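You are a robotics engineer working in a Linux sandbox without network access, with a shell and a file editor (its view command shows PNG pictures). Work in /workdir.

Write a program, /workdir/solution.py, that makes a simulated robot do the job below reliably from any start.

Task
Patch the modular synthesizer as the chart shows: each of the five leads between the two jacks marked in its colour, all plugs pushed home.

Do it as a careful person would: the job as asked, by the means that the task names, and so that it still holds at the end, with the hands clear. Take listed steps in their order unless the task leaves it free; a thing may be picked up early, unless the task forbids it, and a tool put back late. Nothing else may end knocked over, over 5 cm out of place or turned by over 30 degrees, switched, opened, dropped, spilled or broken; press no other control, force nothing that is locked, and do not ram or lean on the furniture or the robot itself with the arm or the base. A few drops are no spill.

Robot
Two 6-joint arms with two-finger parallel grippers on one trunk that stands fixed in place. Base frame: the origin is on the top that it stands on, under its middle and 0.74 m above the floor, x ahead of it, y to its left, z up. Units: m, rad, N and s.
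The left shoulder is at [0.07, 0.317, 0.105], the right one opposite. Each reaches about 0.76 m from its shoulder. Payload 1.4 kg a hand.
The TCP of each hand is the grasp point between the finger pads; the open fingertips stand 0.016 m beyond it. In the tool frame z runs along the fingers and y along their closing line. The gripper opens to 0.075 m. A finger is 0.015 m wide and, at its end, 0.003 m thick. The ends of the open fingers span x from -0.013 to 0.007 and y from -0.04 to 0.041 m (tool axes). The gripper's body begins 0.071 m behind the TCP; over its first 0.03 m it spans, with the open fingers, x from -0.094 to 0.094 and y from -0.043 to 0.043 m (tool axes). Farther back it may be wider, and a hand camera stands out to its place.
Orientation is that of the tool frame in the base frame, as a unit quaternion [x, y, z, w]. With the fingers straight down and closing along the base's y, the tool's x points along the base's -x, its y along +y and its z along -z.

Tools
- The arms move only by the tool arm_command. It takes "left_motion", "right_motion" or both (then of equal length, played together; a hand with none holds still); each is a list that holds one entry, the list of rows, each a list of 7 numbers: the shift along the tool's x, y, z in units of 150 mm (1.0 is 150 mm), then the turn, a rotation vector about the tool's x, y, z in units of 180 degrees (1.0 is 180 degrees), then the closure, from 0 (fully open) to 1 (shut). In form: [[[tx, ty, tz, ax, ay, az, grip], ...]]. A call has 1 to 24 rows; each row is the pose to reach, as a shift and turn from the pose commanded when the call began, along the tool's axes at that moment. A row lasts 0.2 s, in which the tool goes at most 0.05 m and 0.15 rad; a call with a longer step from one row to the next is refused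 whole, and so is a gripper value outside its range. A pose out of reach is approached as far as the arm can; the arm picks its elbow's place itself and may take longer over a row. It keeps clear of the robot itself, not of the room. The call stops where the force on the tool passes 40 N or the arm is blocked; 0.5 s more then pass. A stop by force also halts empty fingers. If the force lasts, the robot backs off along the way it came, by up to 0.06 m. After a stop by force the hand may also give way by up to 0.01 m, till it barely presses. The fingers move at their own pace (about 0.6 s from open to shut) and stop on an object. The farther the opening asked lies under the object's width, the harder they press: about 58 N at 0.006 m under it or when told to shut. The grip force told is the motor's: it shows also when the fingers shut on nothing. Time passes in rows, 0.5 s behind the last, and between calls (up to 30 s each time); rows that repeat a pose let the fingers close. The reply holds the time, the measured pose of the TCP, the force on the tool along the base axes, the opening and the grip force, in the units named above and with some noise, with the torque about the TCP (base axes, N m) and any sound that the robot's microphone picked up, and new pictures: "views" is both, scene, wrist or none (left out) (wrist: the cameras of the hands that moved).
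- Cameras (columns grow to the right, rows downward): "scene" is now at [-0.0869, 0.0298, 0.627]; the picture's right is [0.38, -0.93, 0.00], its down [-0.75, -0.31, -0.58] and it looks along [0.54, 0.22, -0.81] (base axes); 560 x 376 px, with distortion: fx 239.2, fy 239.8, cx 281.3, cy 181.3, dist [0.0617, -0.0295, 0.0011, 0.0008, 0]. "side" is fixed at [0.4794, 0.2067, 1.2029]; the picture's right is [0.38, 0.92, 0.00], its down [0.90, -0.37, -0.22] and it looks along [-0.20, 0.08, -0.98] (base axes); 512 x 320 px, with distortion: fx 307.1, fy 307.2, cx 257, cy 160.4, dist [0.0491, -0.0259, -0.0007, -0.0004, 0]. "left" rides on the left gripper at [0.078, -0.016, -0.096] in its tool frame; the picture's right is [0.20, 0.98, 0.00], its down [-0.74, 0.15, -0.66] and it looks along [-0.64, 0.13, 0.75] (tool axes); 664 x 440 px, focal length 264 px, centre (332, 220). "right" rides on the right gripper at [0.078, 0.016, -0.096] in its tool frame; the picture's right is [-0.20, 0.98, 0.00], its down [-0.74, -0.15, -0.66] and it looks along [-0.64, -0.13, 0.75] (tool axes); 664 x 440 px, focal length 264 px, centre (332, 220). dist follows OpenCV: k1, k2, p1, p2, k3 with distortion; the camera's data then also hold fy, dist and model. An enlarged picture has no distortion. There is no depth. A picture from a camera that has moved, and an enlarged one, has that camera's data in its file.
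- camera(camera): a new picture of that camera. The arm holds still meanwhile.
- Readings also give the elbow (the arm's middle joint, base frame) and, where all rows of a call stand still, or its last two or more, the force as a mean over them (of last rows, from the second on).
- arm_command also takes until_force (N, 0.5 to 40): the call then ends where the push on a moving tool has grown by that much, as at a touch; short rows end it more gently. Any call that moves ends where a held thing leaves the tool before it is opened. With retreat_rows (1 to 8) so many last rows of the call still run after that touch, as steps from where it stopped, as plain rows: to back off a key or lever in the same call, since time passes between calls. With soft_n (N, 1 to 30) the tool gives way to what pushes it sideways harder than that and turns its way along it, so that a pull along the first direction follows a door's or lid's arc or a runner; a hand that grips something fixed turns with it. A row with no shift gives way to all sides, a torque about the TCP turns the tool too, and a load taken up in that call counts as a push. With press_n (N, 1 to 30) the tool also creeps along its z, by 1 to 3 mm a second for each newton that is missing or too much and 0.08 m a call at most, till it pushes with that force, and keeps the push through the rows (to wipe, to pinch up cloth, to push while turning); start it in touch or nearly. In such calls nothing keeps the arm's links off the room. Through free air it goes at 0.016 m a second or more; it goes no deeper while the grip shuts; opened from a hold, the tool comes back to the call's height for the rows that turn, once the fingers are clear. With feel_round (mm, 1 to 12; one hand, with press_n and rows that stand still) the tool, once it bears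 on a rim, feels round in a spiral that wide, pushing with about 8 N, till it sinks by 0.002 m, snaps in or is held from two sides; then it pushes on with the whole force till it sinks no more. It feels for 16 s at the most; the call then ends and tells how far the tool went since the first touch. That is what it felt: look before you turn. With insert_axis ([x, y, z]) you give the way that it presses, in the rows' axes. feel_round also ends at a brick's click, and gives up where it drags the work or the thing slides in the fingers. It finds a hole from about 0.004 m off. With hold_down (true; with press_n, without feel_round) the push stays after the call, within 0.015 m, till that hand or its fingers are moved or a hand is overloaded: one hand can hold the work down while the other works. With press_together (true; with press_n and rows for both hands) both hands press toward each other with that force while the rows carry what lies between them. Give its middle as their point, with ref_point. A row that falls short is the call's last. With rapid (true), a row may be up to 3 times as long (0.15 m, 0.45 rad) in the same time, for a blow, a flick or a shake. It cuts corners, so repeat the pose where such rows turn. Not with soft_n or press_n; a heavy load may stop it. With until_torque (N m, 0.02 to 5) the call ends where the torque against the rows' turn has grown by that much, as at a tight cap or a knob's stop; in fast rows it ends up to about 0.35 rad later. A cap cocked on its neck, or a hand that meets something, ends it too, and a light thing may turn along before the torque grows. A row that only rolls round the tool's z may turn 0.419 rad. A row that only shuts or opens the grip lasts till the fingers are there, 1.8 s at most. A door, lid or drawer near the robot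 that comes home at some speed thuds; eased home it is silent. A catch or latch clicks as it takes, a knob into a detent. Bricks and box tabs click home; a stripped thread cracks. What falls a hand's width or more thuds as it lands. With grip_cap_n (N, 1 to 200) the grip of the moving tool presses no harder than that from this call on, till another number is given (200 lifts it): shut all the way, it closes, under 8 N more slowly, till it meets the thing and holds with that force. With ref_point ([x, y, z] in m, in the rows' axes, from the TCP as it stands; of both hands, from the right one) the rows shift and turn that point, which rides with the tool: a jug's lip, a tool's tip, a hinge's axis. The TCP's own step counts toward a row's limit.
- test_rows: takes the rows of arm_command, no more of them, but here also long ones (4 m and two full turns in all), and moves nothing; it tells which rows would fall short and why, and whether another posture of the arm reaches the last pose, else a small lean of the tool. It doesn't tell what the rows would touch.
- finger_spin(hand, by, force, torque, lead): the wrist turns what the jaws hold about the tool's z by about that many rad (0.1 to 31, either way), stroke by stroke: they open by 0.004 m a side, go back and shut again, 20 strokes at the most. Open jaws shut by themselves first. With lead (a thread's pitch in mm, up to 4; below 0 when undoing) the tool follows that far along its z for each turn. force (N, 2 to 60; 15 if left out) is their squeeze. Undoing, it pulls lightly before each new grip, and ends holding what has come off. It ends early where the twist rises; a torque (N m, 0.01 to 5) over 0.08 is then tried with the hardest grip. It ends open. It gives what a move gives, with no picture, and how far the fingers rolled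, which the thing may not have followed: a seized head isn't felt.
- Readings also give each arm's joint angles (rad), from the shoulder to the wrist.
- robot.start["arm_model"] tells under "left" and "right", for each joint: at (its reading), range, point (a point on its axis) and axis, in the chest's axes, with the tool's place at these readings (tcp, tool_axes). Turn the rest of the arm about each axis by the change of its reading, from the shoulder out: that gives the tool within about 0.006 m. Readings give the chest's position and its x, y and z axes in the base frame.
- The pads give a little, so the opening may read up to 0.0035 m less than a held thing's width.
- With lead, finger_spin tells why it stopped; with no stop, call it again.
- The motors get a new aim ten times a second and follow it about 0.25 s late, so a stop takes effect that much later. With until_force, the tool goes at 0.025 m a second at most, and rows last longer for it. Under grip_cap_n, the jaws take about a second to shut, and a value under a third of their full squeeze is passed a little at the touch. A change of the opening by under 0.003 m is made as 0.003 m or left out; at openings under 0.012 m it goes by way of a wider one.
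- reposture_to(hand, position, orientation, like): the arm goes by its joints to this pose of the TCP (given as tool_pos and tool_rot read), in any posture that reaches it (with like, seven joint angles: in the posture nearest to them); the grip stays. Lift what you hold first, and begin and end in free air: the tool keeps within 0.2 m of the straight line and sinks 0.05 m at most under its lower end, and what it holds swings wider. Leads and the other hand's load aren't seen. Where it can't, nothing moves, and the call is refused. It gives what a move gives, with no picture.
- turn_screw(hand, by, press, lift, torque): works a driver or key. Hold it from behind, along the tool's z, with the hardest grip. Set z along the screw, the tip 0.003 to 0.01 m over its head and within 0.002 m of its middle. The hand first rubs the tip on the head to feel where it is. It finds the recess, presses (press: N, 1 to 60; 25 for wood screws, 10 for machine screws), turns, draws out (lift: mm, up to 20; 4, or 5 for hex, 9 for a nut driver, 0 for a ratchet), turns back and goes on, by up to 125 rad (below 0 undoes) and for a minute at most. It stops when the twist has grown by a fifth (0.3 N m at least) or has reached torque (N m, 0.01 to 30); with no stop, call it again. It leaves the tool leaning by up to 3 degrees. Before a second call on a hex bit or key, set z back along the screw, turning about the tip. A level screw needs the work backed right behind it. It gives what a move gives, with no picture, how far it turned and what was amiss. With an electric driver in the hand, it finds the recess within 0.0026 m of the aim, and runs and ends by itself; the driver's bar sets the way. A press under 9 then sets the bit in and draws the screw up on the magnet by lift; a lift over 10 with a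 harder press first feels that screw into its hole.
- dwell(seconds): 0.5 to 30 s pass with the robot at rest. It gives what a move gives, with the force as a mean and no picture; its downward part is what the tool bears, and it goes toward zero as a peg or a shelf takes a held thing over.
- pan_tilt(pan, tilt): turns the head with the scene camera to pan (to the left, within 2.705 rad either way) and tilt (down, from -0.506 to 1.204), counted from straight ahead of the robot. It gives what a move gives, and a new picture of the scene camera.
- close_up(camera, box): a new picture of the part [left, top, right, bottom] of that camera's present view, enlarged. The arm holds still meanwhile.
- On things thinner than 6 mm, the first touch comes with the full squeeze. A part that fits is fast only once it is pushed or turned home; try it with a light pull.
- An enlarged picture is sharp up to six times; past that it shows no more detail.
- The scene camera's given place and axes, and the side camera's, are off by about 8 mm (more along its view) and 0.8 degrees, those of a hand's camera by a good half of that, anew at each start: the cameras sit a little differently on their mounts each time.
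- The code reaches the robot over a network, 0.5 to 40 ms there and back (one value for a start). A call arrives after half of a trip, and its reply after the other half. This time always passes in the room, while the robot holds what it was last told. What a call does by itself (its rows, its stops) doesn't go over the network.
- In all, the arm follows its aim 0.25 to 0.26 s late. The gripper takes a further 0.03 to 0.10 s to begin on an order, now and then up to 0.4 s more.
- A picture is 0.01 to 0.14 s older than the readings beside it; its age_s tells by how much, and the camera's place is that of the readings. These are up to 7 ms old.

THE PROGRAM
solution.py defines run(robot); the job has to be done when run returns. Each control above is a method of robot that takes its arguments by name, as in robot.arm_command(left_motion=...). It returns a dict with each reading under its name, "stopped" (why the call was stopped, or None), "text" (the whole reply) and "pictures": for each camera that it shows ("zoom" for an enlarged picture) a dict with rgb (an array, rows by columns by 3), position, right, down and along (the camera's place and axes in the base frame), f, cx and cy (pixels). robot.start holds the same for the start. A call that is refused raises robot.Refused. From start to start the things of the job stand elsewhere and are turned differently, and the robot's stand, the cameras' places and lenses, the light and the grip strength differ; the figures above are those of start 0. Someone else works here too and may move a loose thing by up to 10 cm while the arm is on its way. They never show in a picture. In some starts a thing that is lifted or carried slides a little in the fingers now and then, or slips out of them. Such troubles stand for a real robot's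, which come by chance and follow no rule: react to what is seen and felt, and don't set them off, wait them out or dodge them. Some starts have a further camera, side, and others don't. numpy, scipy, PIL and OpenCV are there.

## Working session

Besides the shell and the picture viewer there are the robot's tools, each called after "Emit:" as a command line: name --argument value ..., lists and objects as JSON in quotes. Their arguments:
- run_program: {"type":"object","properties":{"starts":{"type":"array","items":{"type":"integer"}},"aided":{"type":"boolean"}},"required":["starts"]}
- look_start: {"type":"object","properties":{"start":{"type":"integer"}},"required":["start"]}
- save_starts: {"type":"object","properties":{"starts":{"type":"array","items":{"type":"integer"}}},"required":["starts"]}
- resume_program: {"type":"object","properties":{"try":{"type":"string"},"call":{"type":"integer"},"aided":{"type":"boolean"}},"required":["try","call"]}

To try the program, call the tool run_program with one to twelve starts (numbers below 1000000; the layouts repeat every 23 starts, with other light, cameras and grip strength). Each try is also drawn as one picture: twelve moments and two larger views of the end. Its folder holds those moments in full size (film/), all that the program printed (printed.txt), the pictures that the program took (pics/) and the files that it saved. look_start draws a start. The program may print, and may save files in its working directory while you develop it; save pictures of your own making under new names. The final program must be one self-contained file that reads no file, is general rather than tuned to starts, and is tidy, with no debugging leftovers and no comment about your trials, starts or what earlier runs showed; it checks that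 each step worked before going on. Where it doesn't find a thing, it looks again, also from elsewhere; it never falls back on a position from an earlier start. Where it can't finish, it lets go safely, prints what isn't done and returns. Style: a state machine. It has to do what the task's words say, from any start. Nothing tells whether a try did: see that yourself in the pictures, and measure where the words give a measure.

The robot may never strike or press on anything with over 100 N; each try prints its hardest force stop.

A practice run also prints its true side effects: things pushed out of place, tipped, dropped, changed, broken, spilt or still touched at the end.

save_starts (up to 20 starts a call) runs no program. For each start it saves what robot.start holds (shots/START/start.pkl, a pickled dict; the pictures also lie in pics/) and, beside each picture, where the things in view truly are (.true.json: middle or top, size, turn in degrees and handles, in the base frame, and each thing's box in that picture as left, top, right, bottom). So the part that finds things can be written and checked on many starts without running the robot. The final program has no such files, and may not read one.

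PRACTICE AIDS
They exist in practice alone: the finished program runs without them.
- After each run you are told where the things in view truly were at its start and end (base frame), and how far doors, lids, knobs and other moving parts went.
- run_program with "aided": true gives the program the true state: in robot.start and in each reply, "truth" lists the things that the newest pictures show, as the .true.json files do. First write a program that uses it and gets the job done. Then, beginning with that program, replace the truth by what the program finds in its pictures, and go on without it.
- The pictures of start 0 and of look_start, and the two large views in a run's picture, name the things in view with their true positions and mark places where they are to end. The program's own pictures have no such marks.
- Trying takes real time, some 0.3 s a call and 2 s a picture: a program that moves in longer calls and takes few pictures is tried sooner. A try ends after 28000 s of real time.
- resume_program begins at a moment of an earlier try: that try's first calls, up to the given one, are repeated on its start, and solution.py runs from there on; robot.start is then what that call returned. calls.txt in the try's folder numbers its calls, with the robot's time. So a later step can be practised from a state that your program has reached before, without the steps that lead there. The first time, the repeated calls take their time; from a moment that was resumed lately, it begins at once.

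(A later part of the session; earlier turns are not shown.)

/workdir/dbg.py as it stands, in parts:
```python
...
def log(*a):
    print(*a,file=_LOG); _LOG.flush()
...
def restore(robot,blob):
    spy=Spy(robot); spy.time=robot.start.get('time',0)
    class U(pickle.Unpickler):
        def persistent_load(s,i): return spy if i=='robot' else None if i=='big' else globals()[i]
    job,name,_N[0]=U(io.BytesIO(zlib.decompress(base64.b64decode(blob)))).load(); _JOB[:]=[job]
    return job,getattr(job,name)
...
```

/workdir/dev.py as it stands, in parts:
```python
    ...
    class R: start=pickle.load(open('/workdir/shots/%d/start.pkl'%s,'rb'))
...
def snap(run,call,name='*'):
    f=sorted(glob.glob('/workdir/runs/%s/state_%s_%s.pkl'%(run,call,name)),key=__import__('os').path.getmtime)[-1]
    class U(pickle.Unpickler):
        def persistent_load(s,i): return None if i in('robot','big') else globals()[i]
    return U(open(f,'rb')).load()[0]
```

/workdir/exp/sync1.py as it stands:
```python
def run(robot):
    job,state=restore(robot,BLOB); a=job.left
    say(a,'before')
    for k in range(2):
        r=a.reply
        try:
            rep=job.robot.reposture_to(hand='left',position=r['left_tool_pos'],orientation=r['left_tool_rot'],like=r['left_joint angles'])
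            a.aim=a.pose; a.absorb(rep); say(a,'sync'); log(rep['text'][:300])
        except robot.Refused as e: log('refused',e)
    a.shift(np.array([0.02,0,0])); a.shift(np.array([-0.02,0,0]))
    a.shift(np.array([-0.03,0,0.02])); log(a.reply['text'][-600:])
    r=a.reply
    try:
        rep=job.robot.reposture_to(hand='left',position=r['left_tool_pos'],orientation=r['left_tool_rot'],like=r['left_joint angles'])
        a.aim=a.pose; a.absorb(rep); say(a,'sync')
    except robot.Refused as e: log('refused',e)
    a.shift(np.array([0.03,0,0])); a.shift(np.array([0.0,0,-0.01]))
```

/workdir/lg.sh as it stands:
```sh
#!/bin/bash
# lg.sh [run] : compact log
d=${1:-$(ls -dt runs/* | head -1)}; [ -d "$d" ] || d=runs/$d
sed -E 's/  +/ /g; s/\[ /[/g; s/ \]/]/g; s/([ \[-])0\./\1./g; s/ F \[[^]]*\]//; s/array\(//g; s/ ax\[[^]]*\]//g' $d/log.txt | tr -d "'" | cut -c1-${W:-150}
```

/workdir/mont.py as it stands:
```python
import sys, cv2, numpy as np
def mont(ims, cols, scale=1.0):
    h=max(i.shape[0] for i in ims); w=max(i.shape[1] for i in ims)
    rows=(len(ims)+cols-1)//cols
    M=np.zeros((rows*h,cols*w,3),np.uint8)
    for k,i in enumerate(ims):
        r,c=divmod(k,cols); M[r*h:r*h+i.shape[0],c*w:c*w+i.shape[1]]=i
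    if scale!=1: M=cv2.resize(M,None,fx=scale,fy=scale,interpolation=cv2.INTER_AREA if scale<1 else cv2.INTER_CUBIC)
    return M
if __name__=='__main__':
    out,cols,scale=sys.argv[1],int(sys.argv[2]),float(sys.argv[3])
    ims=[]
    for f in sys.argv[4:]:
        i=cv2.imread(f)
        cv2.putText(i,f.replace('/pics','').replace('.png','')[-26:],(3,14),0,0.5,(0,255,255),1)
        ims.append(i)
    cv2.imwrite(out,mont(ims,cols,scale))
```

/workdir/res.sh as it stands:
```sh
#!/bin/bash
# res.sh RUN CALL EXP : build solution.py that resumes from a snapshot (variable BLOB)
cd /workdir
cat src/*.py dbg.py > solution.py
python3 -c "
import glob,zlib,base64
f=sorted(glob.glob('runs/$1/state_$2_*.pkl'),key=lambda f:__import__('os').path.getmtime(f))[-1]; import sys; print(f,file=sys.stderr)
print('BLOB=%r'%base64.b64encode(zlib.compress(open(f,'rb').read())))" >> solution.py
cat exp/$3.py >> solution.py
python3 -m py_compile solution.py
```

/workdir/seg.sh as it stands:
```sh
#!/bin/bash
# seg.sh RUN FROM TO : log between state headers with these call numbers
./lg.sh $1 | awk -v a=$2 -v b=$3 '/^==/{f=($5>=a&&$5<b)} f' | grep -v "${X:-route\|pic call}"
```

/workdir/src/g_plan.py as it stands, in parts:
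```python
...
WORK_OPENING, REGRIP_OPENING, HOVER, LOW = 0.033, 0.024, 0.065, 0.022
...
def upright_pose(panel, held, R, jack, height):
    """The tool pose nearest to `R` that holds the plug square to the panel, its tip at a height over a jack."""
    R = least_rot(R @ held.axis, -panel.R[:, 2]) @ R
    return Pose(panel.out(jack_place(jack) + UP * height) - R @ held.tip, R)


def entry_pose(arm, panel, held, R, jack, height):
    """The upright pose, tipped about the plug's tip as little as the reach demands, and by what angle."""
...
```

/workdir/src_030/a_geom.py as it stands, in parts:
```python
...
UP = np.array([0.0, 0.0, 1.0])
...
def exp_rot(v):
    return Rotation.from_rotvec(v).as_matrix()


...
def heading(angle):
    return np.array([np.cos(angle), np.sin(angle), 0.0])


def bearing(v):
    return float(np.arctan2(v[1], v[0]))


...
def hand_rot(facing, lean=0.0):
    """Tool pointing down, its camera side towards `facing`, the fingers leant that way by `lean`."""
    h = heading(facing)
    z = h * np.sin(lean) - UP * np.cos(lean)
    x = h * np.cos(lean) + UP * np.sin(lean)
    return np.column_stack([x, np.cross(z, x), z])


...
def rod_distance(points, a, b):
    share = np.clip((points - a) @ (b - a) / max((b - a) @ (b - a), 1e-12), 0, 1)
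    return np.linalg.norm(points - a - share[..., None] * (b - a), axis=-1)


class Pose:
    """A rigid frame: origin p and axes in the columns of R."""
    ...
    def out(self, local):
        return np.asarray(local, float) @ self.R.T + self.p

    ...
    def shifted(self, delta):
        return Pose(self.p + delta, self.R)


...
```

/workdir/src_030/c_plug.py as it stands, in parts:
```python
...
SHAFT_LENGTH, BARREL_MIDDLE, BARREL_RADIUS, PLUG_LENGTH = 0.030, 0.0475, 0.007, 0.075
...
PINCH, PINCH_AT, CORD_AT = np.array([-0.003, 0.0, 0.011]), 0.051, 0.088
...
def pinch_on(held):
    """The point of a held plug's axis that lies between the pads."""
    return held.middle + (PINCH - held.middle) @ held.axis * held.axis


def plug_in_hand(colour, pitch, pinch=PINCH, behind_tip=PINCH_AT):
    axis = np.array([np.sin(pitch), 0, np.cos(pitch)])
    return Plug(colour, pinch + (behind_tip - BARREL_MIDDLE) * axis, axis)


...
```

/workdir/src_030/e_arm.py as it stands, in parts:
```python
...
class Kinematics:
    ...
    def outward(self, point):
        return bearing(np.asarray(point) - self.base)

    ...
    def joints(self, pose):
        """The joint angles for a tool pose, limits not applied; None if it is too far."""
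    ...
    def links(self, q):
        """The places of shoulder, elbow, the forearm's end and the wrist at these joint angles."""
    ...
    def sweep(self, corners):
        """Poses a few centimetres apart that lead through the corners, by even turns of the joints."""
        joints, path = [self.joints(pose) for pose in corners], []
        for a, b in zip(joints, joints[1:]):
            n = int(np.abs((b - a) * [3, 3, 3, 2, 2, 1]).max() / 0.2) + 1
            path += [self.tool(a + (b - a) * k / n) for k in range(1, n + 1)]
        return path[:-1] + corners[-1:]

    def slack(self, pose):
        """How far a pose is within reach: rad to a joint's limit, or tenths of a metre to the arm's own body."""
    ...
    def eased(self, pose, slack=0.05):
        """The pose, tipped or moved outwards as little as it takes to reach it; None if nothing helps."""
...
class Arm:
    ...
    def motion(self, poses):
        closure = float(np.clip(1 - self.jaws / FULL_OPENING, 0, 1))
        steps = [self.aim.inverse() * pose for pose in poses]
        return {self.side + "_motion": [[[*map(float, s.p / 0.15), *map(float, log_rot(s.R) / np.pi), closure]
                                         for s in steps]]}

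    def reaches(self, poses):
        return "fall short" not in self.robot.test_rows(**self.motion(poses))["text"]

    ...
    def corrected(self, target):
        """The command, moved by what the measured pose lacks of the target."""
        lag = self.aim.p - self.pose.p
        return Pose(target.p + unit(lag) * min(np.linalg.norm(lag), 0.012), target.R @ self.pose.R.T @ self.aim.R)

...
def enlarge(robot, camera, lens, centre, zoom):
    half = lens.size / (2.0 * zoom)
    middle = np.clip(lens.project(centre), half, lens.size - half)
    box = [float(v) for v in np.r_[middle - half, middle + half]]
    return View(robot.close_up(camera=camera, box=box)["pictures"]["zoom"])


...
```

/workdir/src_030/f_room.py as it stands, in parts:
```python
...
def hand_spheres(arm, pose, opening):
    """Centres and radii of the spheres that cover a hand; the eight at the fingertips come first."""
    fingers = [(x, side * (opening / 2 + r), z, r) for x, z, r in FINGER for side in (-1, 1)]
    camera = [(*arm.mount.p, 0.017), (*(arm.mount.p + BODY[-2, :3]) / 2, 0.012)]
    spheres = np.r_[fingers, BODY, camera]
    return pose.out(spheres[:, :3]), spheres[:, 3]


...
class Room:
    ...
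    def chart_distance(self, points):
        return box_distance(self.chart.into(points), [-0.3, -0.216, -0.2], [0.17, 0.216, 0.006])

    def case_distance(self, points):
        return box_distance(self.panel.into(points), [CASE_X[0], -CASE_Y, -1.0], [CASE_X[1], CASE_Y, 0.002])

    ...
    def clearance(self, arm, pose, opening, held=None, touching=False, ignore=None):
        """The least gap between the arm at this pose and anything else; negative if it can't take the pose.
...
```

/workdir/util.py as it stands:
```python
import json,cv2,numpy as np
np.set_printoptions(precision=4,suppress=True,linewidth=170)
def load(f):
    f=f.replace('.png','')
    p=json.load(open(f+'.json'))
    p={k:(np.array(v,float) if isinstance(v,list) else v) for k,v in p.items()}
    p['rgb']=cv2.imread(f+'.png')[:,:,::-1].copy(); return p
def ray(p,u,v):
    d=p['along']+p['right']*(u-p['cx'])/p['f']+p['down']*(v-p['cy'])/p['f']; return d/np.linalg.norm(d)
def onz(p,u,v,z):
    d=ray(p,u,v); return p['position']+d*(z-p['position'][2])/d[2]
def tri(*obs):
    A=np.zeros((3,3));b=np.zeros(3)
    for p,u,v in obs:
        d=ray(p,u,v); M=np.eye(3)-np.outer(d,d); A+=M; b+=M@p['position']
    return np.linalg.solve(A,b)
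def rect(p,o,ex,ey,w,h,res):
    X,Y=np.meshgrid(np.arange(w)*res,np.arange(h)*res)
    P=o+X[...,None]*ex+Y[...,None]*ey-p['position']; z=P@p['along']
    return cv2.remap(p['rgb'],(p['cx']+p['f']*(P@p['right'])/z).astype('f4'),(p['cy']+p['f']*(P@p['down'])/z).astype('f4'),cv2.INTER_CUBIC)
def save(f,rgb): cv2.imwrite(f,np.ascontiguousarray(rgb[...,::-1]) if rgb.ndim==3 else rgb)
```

View /workdir/v/a.png

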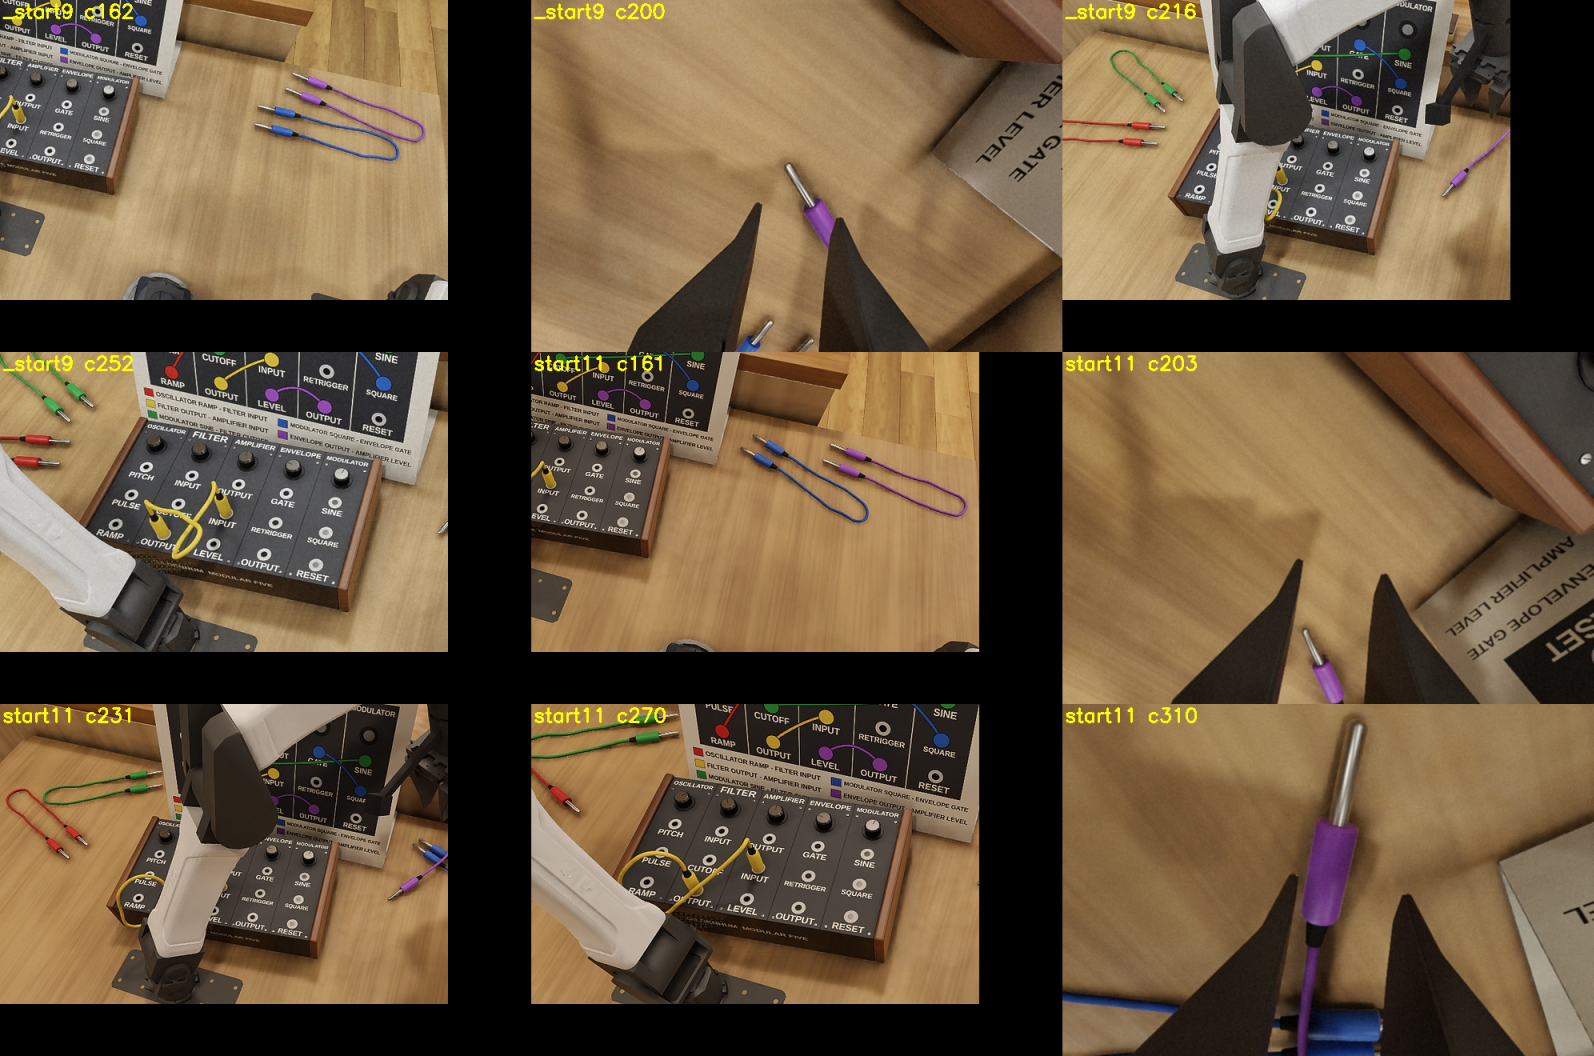

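```bash
cd /workdir; X="route" W=150 ./seg.sh 030_start11 216 224 | cut -c1-120; echo; X="route\| T t" ./seg.sh 030_start11 1299 1400 | grep "pic call\|==" | sed 's/close_up//' | cut -c1-110 | head -24; echo;  X="route" W=150 ./seg.sh 030_start9 212 216 | cut -c1-140;  X="route" W=150 ./seg.sh 030_start9 1343 1352 | cut -c1-140; grep -h "pic call" runs/030_start9/log.txt | grep -o "('p', \[0.5[^)]*)" | uniq | head -12
```

```text
== turn_plug purple call 216 t223
 pivot ([.273, .117, .031]), push, 97, slant, 57, [-30., 8.]), L0.055, strain .000 w-42)
 l T t224.6 p [.344 -.031 .084] z [.12 -.13 -.98] f146 err [1.9 -1.7 -4.7] o .0125 50.0
 l T t225.8 p [.339 -.019 .086] z [.13 -.2 -.97] f138 err [6.2 -4. -4.6] o .0125 50.0
 l T t226.9 p [.341 -.008 .086] z [.15 -.29 -.94] f129 err [18.6 -8.6 -4.5] o .0125 49.5
 l T t228.6 p [.341 -.026 .089] z [.11 -.16 -.98] f143 err [2. -1.1 -.1] o .0125 50.0
HITCH SNAG
== recover purple call 220 t229
 l t229.3 p [.341 -.026 .089] z [.11 -.16 -.98] f143 err [1.9 -1.2 .1] o .0125 50.2
 l T t230.2 p [.346 -.03 .116] z [.13 -.17 -.98] f143 err [7.4 -5.6 -3.5] o .0125 50.2
== lay_down purple call 222 t230
 drop purple [.2802 .0603 .007] dir144 pitch-92 s0.83
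 l T t231.5 p [.338 -.009 .098] z [.13 -.13 -.98] f144 err [18.5 -12.1 -7.8] o .0125 50.2
 l T t232.8 p [.347 -.027 .117] z [.14 -.16 -.98] f143 err [8.1 -1.9 -2.2] o .0125 50.3
HITCH SNAG

== choose_lead red call 1299 t1270
== search purple call 1299 t1270
 pic call 1300  scene (p, [.359, -.164, .007], 88) (p, [.508, -.095, -.244], 2)
== approach purple call 1300 t1270
 pic call 1332  left (p, [.359, -.164, .007], 88) (p, [.508, -.095, -.244], 2)
 pic call 1334  left (p, [.359, -.164, .007], 88) (p, [.508, -.095, -.244], 2)
== take purple call 1336 t1312
== approach purple call 1340 t1316
 pic call 1342  left (p, [.367, -.183, .007], 86) (p, [.508, -.095, -.244], 2)
 pic call 1344  left (p, [.367, -.183, .007], 86) (p, [.508, -.095, -.244], 2)
== take purple call 1346 t1321
== approach purple call 1350 t1325
 pic call 1352  left (p, [.37, -.189, .007], 87) (p, [.509, -.094, -.244], 2)
 pic call 1354  left (p, [.37, -.189, .007], 87) (p, [.509, -.094, -.244], 2)
== take purple call 1356 t1330
== choose_jack purple call 1360 t1334
 pic call 1361  left (p, [.369, -.167, .058], 87) (p, [.509, -.094, -.246], 3)
== turn_plug purple call 1361 t1334
 pic call 1391  left (p, [.143, .167, .054], 15) (p, [.13, .086, .007], 90)
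 pic call 1393  left (p, [.146, .167, .053], 10) (p, [.13, .086, .007], 90)
 pic call 1396  left (p, [.123, .164, .052], 11) (p, [.13, .085, .007], 90)
== turn_plug purple call 1396 t1365
== carry purple call 1396 t1365

== turn_plug purple call 212 t219
 stance (3, 2) r0.136 pitch4 .11 162
 stance (3, 2) r0.136 pitch28 .21 106
== carry purple call 212 t219
HITCH row 1 : the held thing left the tool; the commanded pose is now the measured one
== recover purple call 213 t223
 l t223.5 p [.332 .009 .086] z [.01 -. -1.] f152 err [-.2 -.1 -.2] o .033 .0
== lift_clear purple call 214 t224
 l T t225.3 p [.333 .008 .203] z [.22 -.22 -.95] f153 err [.5 -.2 -2.4] o .033 .0
 pic call 216 close_up scene (p, [.325, .013, .007], 90) (p, [.508, -.084, -.207], 2)
== turn_plug purple call 1343 t1235
 pivot ([.318, .114, .032]), push, 92, slant, 53, [-30., 9.]), L0.050, strain .000 w-34)
 l T t1236.4 p [.333 .003 .1] z [. -.05 -1.] f144 err [-1. 1. -7.1] o .0125 58.8
 l T t1237.1 p [.344 . .121] z [.08 -.1 -.99] f145 err [8.6 -1.1 -11.8] o .0125 58.7
 l T t1238.2 p [.331 .007 .08] z [-.03 . -1.] f144 err [-.1 2.4 -2.1] o .0125 58.8
HITCH SNAG
== recover purple call 1346 t1238
 l t1238.9 p [.331 .007 .08] z [-.03 . -1.] f144 err [-.1 2.7 -2.1] o .0125 59.0
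 l T t1239.7 p [.332 .006 .09] z [-.01 -.02 -1.] f144 err [.4 1.7 -7.1] o .0125 59.1
 l T t1240.4 p [.334 .005 .103] z [.04 -.07 -1.] f145 err [2.8 -.1 -8.3] o .0125 59.8
== lay_down purple call 1349 t1240
 drop purple [.301 .056 .007] dir144 pitch-86 s0.82
 l T t1241.2 p [.33 .016 .095] z [.01 -.03 -1.] f144 err [4.3 -3.4 -8.1] o .0125 59.2
 l T t1241.9 p [.328 .03 .088] z [-.02 . -1.] f144 err [9. -4.8 -7.4] o .0125 59.5
 l T t1243.0 p [.335 .006 .104] z [.04 -.07 -1.] f145 err [3.5 1.7 -7.9] o .0125 59.1
HITCH SNAG
('p', [0.507, -0.089, -0.206], 2)
('p', [0.508, -0.085, -0.207], 2)
('p', [0.508, -0.084, -0.207], 2)
('p', [0.508, -0.083, -0.208], 3)
('p', [0.511, -0.061, -0.215], 4)
('p', [0.51, -0.062, -0.215], 4)
('p', [0.509, -0.052, -0.207], 2)
('p', [0.509, -0.052, -0.207], 3)
('p', [0.51, -0.045, -0.208], 3)
('p', [0.51, -0.042, -0.209], 3)
('p', [0.508, -0.042, -0.206], 2)
('p', [0.509, -0.04, -0.206], 2)
```

```bash
cd /workdir; X="route\| T t" W=150 ./seg.sh 030_start8 624 645 | sed 's/close_up//' | cut -c1-120 | head -30; X="route\| T t" W=150 ./seg.sh 030_start4 148 175 | sed 's/close_up//; s/(y, \[[^]]*\], [0-9][0-9])//' | cut -c1-110 | head -44
```

```text
== take_aim green call 624 t608
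 pic call 625  left (g, [.222, .376, .074], 0) (g, [.253, .188, .133], 2)
 held green [-.0023 -.004 .0088] dir156 pitch-1 s0.70 tip [-.0033 -.0036 .0563]
 pic call 626 camera left (g, [.222, .376, .074], 0) (g, [.253, .188, .132], 2)
 panel [.236 .3205 .0577] [-.5 1.1 -3.4] 6
== align green call 626 t608
 l t610.8 p [.269 .194 .126] z [-.01 -.03 -1.] f-104 err [-.6 1.1 .7] o .0124 49.8
 l t611.5 p [.269 .193 .122] z [-.02 -.03 -1.] f-104 err [-1.2 .8 .2] o .0124 50.3
 l t612.2 p [.27 .194 .12] z [-.02 -.03 -1.] f-104 err [-.9 1.1 -.] o .0124 50.3
 pic call 630 camera left (g, [.222, .376, .074], 0) (g, [.272, .192, .107], 3)
 panel [.2362 .3229 .0572] [-.4 .8 -3.3] 4
 tip [-.1 -2.1 5.8] tilt [-.4 -.] k0.0
 l t613.1 p [.269 .195 .119] z [-.01 -.03 -1.] f-103 err [-1.2 .4 -.9] o .0124 50.2
 pic call 632 camera left (g, [.222, .376, .074], 0) (g, [.271, .194, .105], 3)
 panel [.2365 .3225 .0574] [-.4 .8 -3.4] 4
 tip [-.3 -.2 4.5] tilt [-.1 .] k0.0
== enter green call 632 t613
 l t615.0 p [.268 .194 .107] z [-.01 -.04 -1.] f-104 err [-2. -.4 4.] o .0124 50.0
 tip [-.9 -1.3 -7.2] tilt [-.1 -.5] k0.0
 l t616.7 p [.268 .195 .105] z [-.01 -.03 -1.] f-104 err [7.6 -11.7 17.9] o .0124 49.9
 l t618.6 p [.269 .194 .106] z [-.02 -.04 -1.] f-104 err [-.8 -1.8 -2.3] o .0124 49.5
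 pic call 636 camera left (g, [.222, .376, .074], 0) (g, [.271, .193, .092], 3)
 panel [.2358 .3224 .0574] [-.5 .9 -3.4] 4
 tip [-.3 -1.3 -8.2] tilt [-.2 -.3] k0.0
== check green call 636 t619
 l t619.6 p [.269 .195 .106] z [-.02 -.03 -1.] f-104 err [-.7 -1.6 -2.3] o .0265 .1
 pic call 638 camera left (g, [.222, .376, .074], 0) (g, [.27, .191, .093], 2)
 panel [.2356 .3227 .0572] [-.4 1. -3.3] 4
 standing (4, 0) rise .0194 s0.69
== regrip green call 638 t620
== take_aim yellow call 148 t180
 pic call 149  left  (y, [.172, .282, .118], 17)
 held yellow [.0053 -.0034 .0201] dir177 pitch-3 s0.95 tip [.0021 -.0033 .0674]
 pic call 150 camera left  (y, [.172, .282, .118], 17)
 panel [.198 .2374 .0662] [-1.5 4.2 5.4] 8
== align yellow call 150 t180
 settle
 l t182.2 p [.157 .29 .146] z [.13 -.03 -.99] f102 err [-.1 -.1 .] o .0122 57.8
 settle
 l t183.8 p [.159 .29 .143] z [.08 -.02 -1.] f103 err [.1 .3 .1] o .0122 58.0
 settle
 l t185.3 p [.16 .291 .142] z [.07 -.01 -1.] f103 err [. . .2] o .0122 58.8
 pic call 157 camera left  (y, [.169, .287, .107], 8)
 panel [.2007 .2372 .0701] [-1.8 3.9 5.8] 10
 tip [9.5 -4.5 3.9] tilt [8.4 -3.5] k0.0
 settle
 l t187.0 p [.16 .291 .142] z [.07 -.01 -1.] f103 err [. . .1] o .0122 58.2
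 pic call 160 camera left  (y, [.169, .287, .107], 8)
 panel [.2006 .2368 .0702] [-1.8 3.9 5.8] 10
 tip [9.5 -4. 3.4] tilt [8.2 -3.2] k0.0
 settle
 l t188.7 p [.16 .29 .141] z [.06 -.01 -1.] f103 err [. . .1] o .0122 57.9
 pic call 163 camera left  (y, [.169, .287, .106], 8)
 panel [.2007 .2369 .0703] [-1.8 3.8 5.8] 10
 tip [9.2 -4. 2.9] tilt [7.9 -2.9] k0.0
 settle
 l t190.4 p [.16 .29 .141] z [.06 -. -1.] f103 err [-.1 . .2] o .0122 58.0
 pic call 166 camera left  (y, [.169, .287, .106], 7)
 panel [.2009 .237 .0708] [-1.9 3.7 5.9] 10
 tip [9. -4. 2.] tilt [7.6 -2.8] k0.0
 settle
 l t192.1 p [.16 .29 .141] z [.05 -. -1.] f103 err [. . .1] o .0122 57.8
 pic call 169 camera left  (y, [.169, .287, .105], 7)
 panel [.2009 .2369 .0709] [-1.9 3.7 5.9] 10
 tip [8.9 -3.5 1.7] tilt [7.3 -2.6] k0.0
== back_off yellow call 169 t192
 settle
 l t194.0 p [.161 .29 .141] z [.05 -. -1.] f103 err [. . .] o .0122 57.8
 settle
 l t195.4 p [.161 .29 .141] z [.05 -. -1.] f103 err [. . .] o .0122 58.2
== take_aim yellow call 173 t195
 pic call 174  left  (y, [.17, .287, .105], 7)
 held yellow [.0062 -.0036 .0183] dir177 pitch-4 s0.98 tip [.0021 -.0034 .0657]
 pic call 175 camera left  (y, [.17, .287, .105], 7)
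```

```bash
cd /workdir; cat > t25.py <<'EOF'
from dev import *
for run,call in (('030_start8',638),('030_start8',1007)):
    try: j=snap(run,call,'regrip')
    except IndexError: print(sorted(glob.glob('runs/%s/state_10*regrip*'%run))); continue
    arm,room=j.left,j.room
    print('room panel',room.panel.p,np.degrees(bearing(room.panel.R[:,0])),'self',j.panel.p,'chart',room.chart.p,room.chart.R[:,2])
    for pitch in np.radians([-12,0,12]):
        facing=bearing(arm.pose.R[:,0]); hold=plug_in_hand('green',pitch,pinch_on(j.held),PINCH_AT+0.003)
        for P in (j.panel,room.panel):
            pose=upright_pose(P,hold,hand_rot(facing,-pitch),j.jack,-SHAFT_LENGTH)
            pts,r=hand_spheres(arm,pose,REGRIP_OPENING)
            print(np.degrees([facing,pitch]).round(),'gap %.4f'%room.clearance(arm,pose,REGRIP_OPENING,ignore=j.jack),'slack %.3f'%arm.kin.slack(pose),'chart %.4f'%(room.chart_distance(pts)-r).min(),'case %.4f'%(room.case_distance(pts)-r).min(),pose.p)
EOF
python3 t25.py; W=200 ./lg.sh 030_start8 | grep -A1 "== withdraw" -B3 | grep " panel" | head; grep -n "OOR\|reach" runs/030_start4/log.txt | head -3; sed -n '150,153p' runs/030_start4/calls.txt; X="route\| T t" W=150 ./seg.sh 030_start4 120 148 | grep -v "^ l t\|pic call"
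```

```text
room panel [0.2201 0.3171 0.066 ] -3.557785131901558 self [0.2356 0.3227 0.0572] chart [0.4075 0.271  0.1335] [-0.9356  0.0881  0.342 ]
[-104.  -12.] gap -0.0064 slack 0.351 chart 0.0716 case 0.0066 [0.2692 0.1975 0.0927]
[-104.  -12.] gap 0.0092 slack 0.324 chart 0.0911 case 0.0155 [0.2525 0.1915 0.1013]
[-104.    0.] gap -0.0049 slack 0.325 chart 0.0774 case 0.0081 [0.2686 0.1953 0.0925]
[-104.    0.] gap 0.0098 slack 0.290 chart 0.0967 case 0.0170 [0.2519 0.1893 0.101 ]
[-104.   12.] gap -0.0059 slack 0.272 chart 0.0810 case 0.0070 [0.2681 0.1931 0.0917]
[-104.   12.] gap 0.0108 slack 0.227 chart 0.0990 case 0.0158 [0.2513 0.1871 0.1003]
['runs/030_start8/state_1008_regrip.pkl', 'runs/030_start8/state_1068_regrip.pkl']
 panel [.2255 .302 .0576] [-.3 1.2 -3.6] 9
 panel [.2242 .2996 .0574] [-.3 1.2 -3.4] 9
 panel [.2316 .2989 .0573] [-. 1.2 -3.5] 6
 panel [.2262 .2997 .056] [-.4 2. -3.5] 7
 panel [.2194 .3166 .0586] [-.8 1.1 -3.5] 3
 panel [.2173 .3206 .0591] [-.4 1.4 -3.4] 2
615:HITCH too many tries to reach the plug
828:HITCH too many tries to reach the plug
1042:HITCH too many tries to reach the plug
150 180.2 s camera
151 181.4 s arm_command
152 182.2 s reposture_to
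153 183.1 s arm_command
== turn_plug yellow call 120 t151
 pivot ([.283, .401, .033]), push, -78, slant, 50, [., 13.]), L0.049, strain .000 w-23)
 held yellow [.0054 -.0037 .0173] dir177 pitch-9 s0.95 tip [-.0026 -.0034 .0641]
 held yellow [.0064 -.0036 .0181] dir174 pitch-4 s0.96 tip [.0029 -.0033 .0655]
 held yellow [.0059 -.0037 .0169] dir173 pitch-4 s0.94 tip [.0023 -.0033 .0642]
== turn_plug yellow call 139 t169
 stance (1, 2) r0.106 pitch0 .18 102
 stance (1, 2) r0.106 pitch-4 .18 102
== carry yellow call 139 t169
```

```bash
cd /workdir; ls runs/030_start4/state_150_*; cat > exp/pr.py <<'EOF'
def parts(kin,pose):
    q=kin.joints(pose)
    if q is None: return None
    c,(s,e)=pose.out(kin.guard[:,:3]),kin.links(q)[:2]
    return np.round(np.r_[np.minimum(q-kin.range[:,0],kin.range[:,1]-q).min(),1e3*(rod_distance(c,kin.base,kin.base+0.075*UP)-0.05-kin.guard[:,3]),1e3*(rod_distance(c,s,e)-0.0202-kin.guard[:,3])],2)
def run(robot):
    job,state=restore(robot,BLOB); arm=job.left; D=[]
    log(arm.reply['left_joint angles'],arm.kin.joints(arm.pose),arm.kin.range.T,parts(arm.kin,arm.pose),parts(arm.kin,arm.aim))
    for h in (0.012,0.0055):
        p,a=entry_pose(arm,job.panel,job.held,job.stance,job.jack,h); c=arm.corrected(p)
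        log(h,a,p.p,p.R[:,2],parts(arm.kin,p),parts(arm.kin,c)); log(robot.test_rows(**arm.motion([c]))['text'][:600])
    for f in (70,85,100,115,130,150,170,190,210,230,250,265):
        row=[]
        for t in (-6,0,6,12):
            pose=upright_pose(job.panel,job.held,hand_rot(np.radians(f)),job.jack,0.003); tip=pose.out(job.held.tip)
            R=exp_rot(np.cross(heading(arm.kin.outward(pose.out(arm.kin.wrist))),UP)*np.radians(t))@pose.R; pose=Pose(tip-R@job.held.tip,R)
            up=arm.kin.eased(pose.shifted([0.04,0,0.02])); via=arm.kin.sweep([arm.aim,arm.aim.shifted([0.04,0,0.02]),up])
            txt=robot.test_rows(**arm.motion(via[-20:]+[pose]))['text']; ok='fall short' not in txt
            log(f,t,ok,parts(arm.kin,pose),'' if ok else txt[:200].replace('\n',' '))
EOF
./res.sh 030_start4 150 pr
```

```text
runs/030_start4/state_150_align.pklruns/030_start4/state_150_align.pkl
```

Emit:
resume_program --try "030_start4" --call 150

```text
start 4: the program ran to its end; ended at 181 s after 50 calls; force stops 0; side effects: ms yellow lead b is still touched; ms yellow lead is still touched; picture: runs/031_start4/film.png
truly, at the start (base frame, m): red patch lead middle [0.388, 0.661, 0.003]; red patch plug middle [0.421, 0.54, 0.007], turned -172.0 degrees; red patch plug middle [0.381, 0.536, 0.007], turned -171.0 degrees; yellow patch lead middle [0.313, -0.246, 0.004]; yellow patch plug middle [0.24, -0.145, 0.007], turned 35.0 degrees; yellow patch plug middle [0.275, -0.127, 0.007], turned -164.0 degrees; green patch lead middle [0.233, 0.697, 0.003]; green patch plug middle [0.313, 0.6, 0.007], turned -148.0 degrees; green patch plug middle [0.278, 0.58, 0.007], turned -148.0 degrees; blue patch lead middle [0.355, -0.262, 0.004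]; blue patch plug middle [0.327, -0.141, 0.007], turned -87.0 degrees; blue patch plug middle [0.369, -0.137, 0.007], turned 6.0 degrees; purple patch lead middle [0.424, -0.179, 0.003]; purple patch plug middle [0.407, -0.055, 0.007], turned 1.0 degrees; purple patch plug middle [0.447, -0.056, 0.007], turned 0.0 degrees; modular synthesizer middle [0.239, 0.231, 0.04], turned -87.0 degrees
truly, at the end (base frame, m): red patch lead middle [0.388, 0.661, 0.003]; red patch plug middle [0.421, 0.54, 0.007], turned -172.0 degrees; red patch plug middle [0.381, 0.536, 0.007], turned -171.0 degrees; yellow patch lead middle [0.093, 0.356, 0.118]; yellow patch plug middle [0.126, 0.311, 0.008], turned -173.0 degrees; yellow patch plug middle [0.172, 0.282, 0.118], turned -111.0 degrees; green patch lead middle [0.233, 0.697, 0.003]; green patch plug middle [0.313, 0.6, 0.007], turned -148.0 degrees; green patch plug middle [0.278, 0.58, 0.007], turned -148.0 degrees; blue patch lead middle [0.143, 0.053, 0.005]; blue patch plug middle [0.224, -0.034, 0.007], turned 47.0 degrees; blue patch plug middle [0.211, -0.05, 0.007], turned 73.0 degrees; purple patch lead middle [0.424, -0.179, 0.003]; purple patch plug middle [0.407, -0.055, 0.007], turned -1.0 degrees; purple patch plug middle [0.447, -0.056, 0.007], turned 0.0 degrees; modular synthesizer middle [0.239, 0.231, 0.04], turned -87.0 degrees
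```

```bash
cd /workdir && wc -l src/*.py && head -c 5000 runs/031_start4/log.txt
```

```text
   125 src/a_geom.py
   122 src/b_panel.py
   374 src/c_plug.py
    41 src/d_chart.py
   239 src/e_arm.py
   197 src/f_room.py
   246 src/g_plan.py
   638 src/h_job.py
  1982 total
[0.538, -0.775, 0.0, 2.197, 1.508, 1.618, -0.813] [ 0.5405 -0.7744  2.1981  1.5073  1.6193 -0.8104] [[-2.5831 -1.5359  0.0349 -1.5359  0.0349 -2.0595]
 [ 3.0194  2.0595  3.0543  1.5359  3.1067  2.0595]] [  0.03 108.22  24.18  48.92  17.67] [  0.02 109.04  23.8   48.74  17.14]
0.012 inf [0.159  0.2917 0.1468] [-0.0894  0.0359 -0.9953] [ -0.07 132.06  29.89  62.61  20.37] [ -0.08 132.54  29.32  62.34  19.54]
left hand would fall short: row 1 (row 1: joint 4 at its end (1 is at the shoulder); short by 0.003 m and 0.209 rad; no clear posture reaches the last pose from here; it does with the tool turned by [-0.14, -0.227, 0.0] rad about the base axes)
0.0055 inf [0.1585 0.2915 0.1403] [-0.0894  0.0359 -0.9953] [ -0.05 125.92  25.05  60.28  17.13] [ -0.06 126.4   24.46  60.02  16.32]
left hand would fall short: row 1 (row 1: joint 4 at its end (1 is at the shoulder); short by 0.005 m and 0.209 rad; no clear posture reaches the last pose from here; it does with the tool turned by [0.052, -0.262, -0.017] rad about the base axes)
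70 -6 False [ -0.11 142.78  16.69 101.09   8.36] left hand would fall short: row 7 (row 7: joint 4 at its end (1 is at the shoulder); short by 0.03 m and 0.244 rad; no clear posture reaches the last pose from here; it does with the tool turned by [-
70 0 False [ -0.09 135.85  10.5   98.08   2.66] left hand would fall short: row 7 (row 7: joint 4 at its end (1 is at the shoulder); short by 0.028 m and 0.192 rad; no clear posture reaches the last pose from here)
70 6 False [ -0.08 128.81   3.96  94.97  -3.41] left hand would fall short: row 8 (row 8: joint 4 at its end (1 is at the shoulder); short by 0.027 m and 0.157 rad; no clear posture reaches the last pose from here)
70 12 False [ -0.08 121.75  -2.89  91.82  -9.76] left hand would fall short: row 9 (row 9: joint 4 at its end (1 is at the shoulder); short by 0.026 m and 0.122 rad; no clear posture reaches the last pose from here)
85 -6 False [ -0.08 137.44  22.62  83.16  14.57] left hand would fall short: row 6 (row 6: joint 4 at its end (1 is at the shoulder); short by 0.029 m and 0.209 rad; no clear posture reaches the last pose from here; it does with the tool turned by [
85 0 False [ -0.07 130.09  16.52  80.31   8.94] left hand would fall short: row 6 (row 6: joint 4 at its end (1 is at the shoulder); short by 0.027 m and 0.157 rad; no clear posture reaches the last pose from here; it does with the tool turned by [
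85 6 False [ -0.05 122.65  10.06  77.33   2.87] left hand would fall short: row 6 (row 6: joint 4 at its end (1 is at the shoulder); short by 0.023 m and 0.105 rad; no clear posture reaches the last pose from here; it does with the tool turned by [
85 12 False [ -0.05 115.19   3.24  74.29  -3.58] left hand would fall short: row 7 (row 7: joint 4 at its end (1 is at the shoulder); short by 0.019 m and 0.07 rad; no clear posture reaches the last pose from here)
100 -6 False [ -0.06 132.35  28.27  65.35  20.38] left hand would fall short: row 6 (row 6: joint 4 at its end (1 is at the shoulder); short by 0.023 m and 0.157 rad; no clear posture reaches the last pose from here; it does with the tool turned by [
100 0 False [ -0.05 124.53  22.24  62.56  14.85] left hand would fall short: row 5 (row 5: joint 4 at its end (1 is at the shoulder); short by 0.017 m and 0.105 rad; no clear posture reaches the last pose from here; it does with the tool turned by [
100 6 False [ -0.03 116.63  15.81  59.6    8.79] left hand would fall short: row 5 (row 5: joint 4 at its end (1 is at the shoulder); short by 0.012 m and 0.035 rad; no clear posture reaches the last pose from here; it does with the tool turned by [
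100 12 False [ -0.02 108.71   9.01  56.55   2.28] left hand would fall short: row 6 (row 6: joint 4 at its end (1 is at the shoulder); short by 0.007 m and 0.017 rad; no clear posture reaches the last pose from here; it does with the tool turned by [
115 -6 False [ -0.05 127.87  33.28  48.45  25.44] left hand would fall short: row 7 (row 7: joint 4 at its end (1 is at the shoulder); short by 0.023 m and 0.14 rad; no clear posture reaches the last pose from here; it does with the tool turned by [0
115 0 False [ -0.03 119.6   27.3   45.64  20.02] left hand would fall short: row 6 (row 6: joint 4 at its end (1 is at the shoulder); short by 0.014 m and 0.07 rad; no clear posture reaches the last pose from here; it does with the tool turned by [0
115 6 False [ -0.01 111.23  20.9   42.62  14.01] left hand would fall short: row 6 (row 6: joint 4 at its end (1 is at the shoulder); short by 0.005 m and 0.017 rad; no clear posture reaches the last pose from here; it does with the tool turned by [
115 12 True [  0.   102.84  14.1   39.46   7.47] 
130 -6 False [ -0.04 124.33  37.38  33.55  29.5 ] left hand would fall short: row 8 (row 8: joint 4 at its end (1 is at the shoulder); short by 0.021 m and 0.122 rad; no clear posture reaches the last pose from here; it does with the tool turned by [
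130 0 False [ -0.02 115.66  31.44  30.66  24.2 ] l
```

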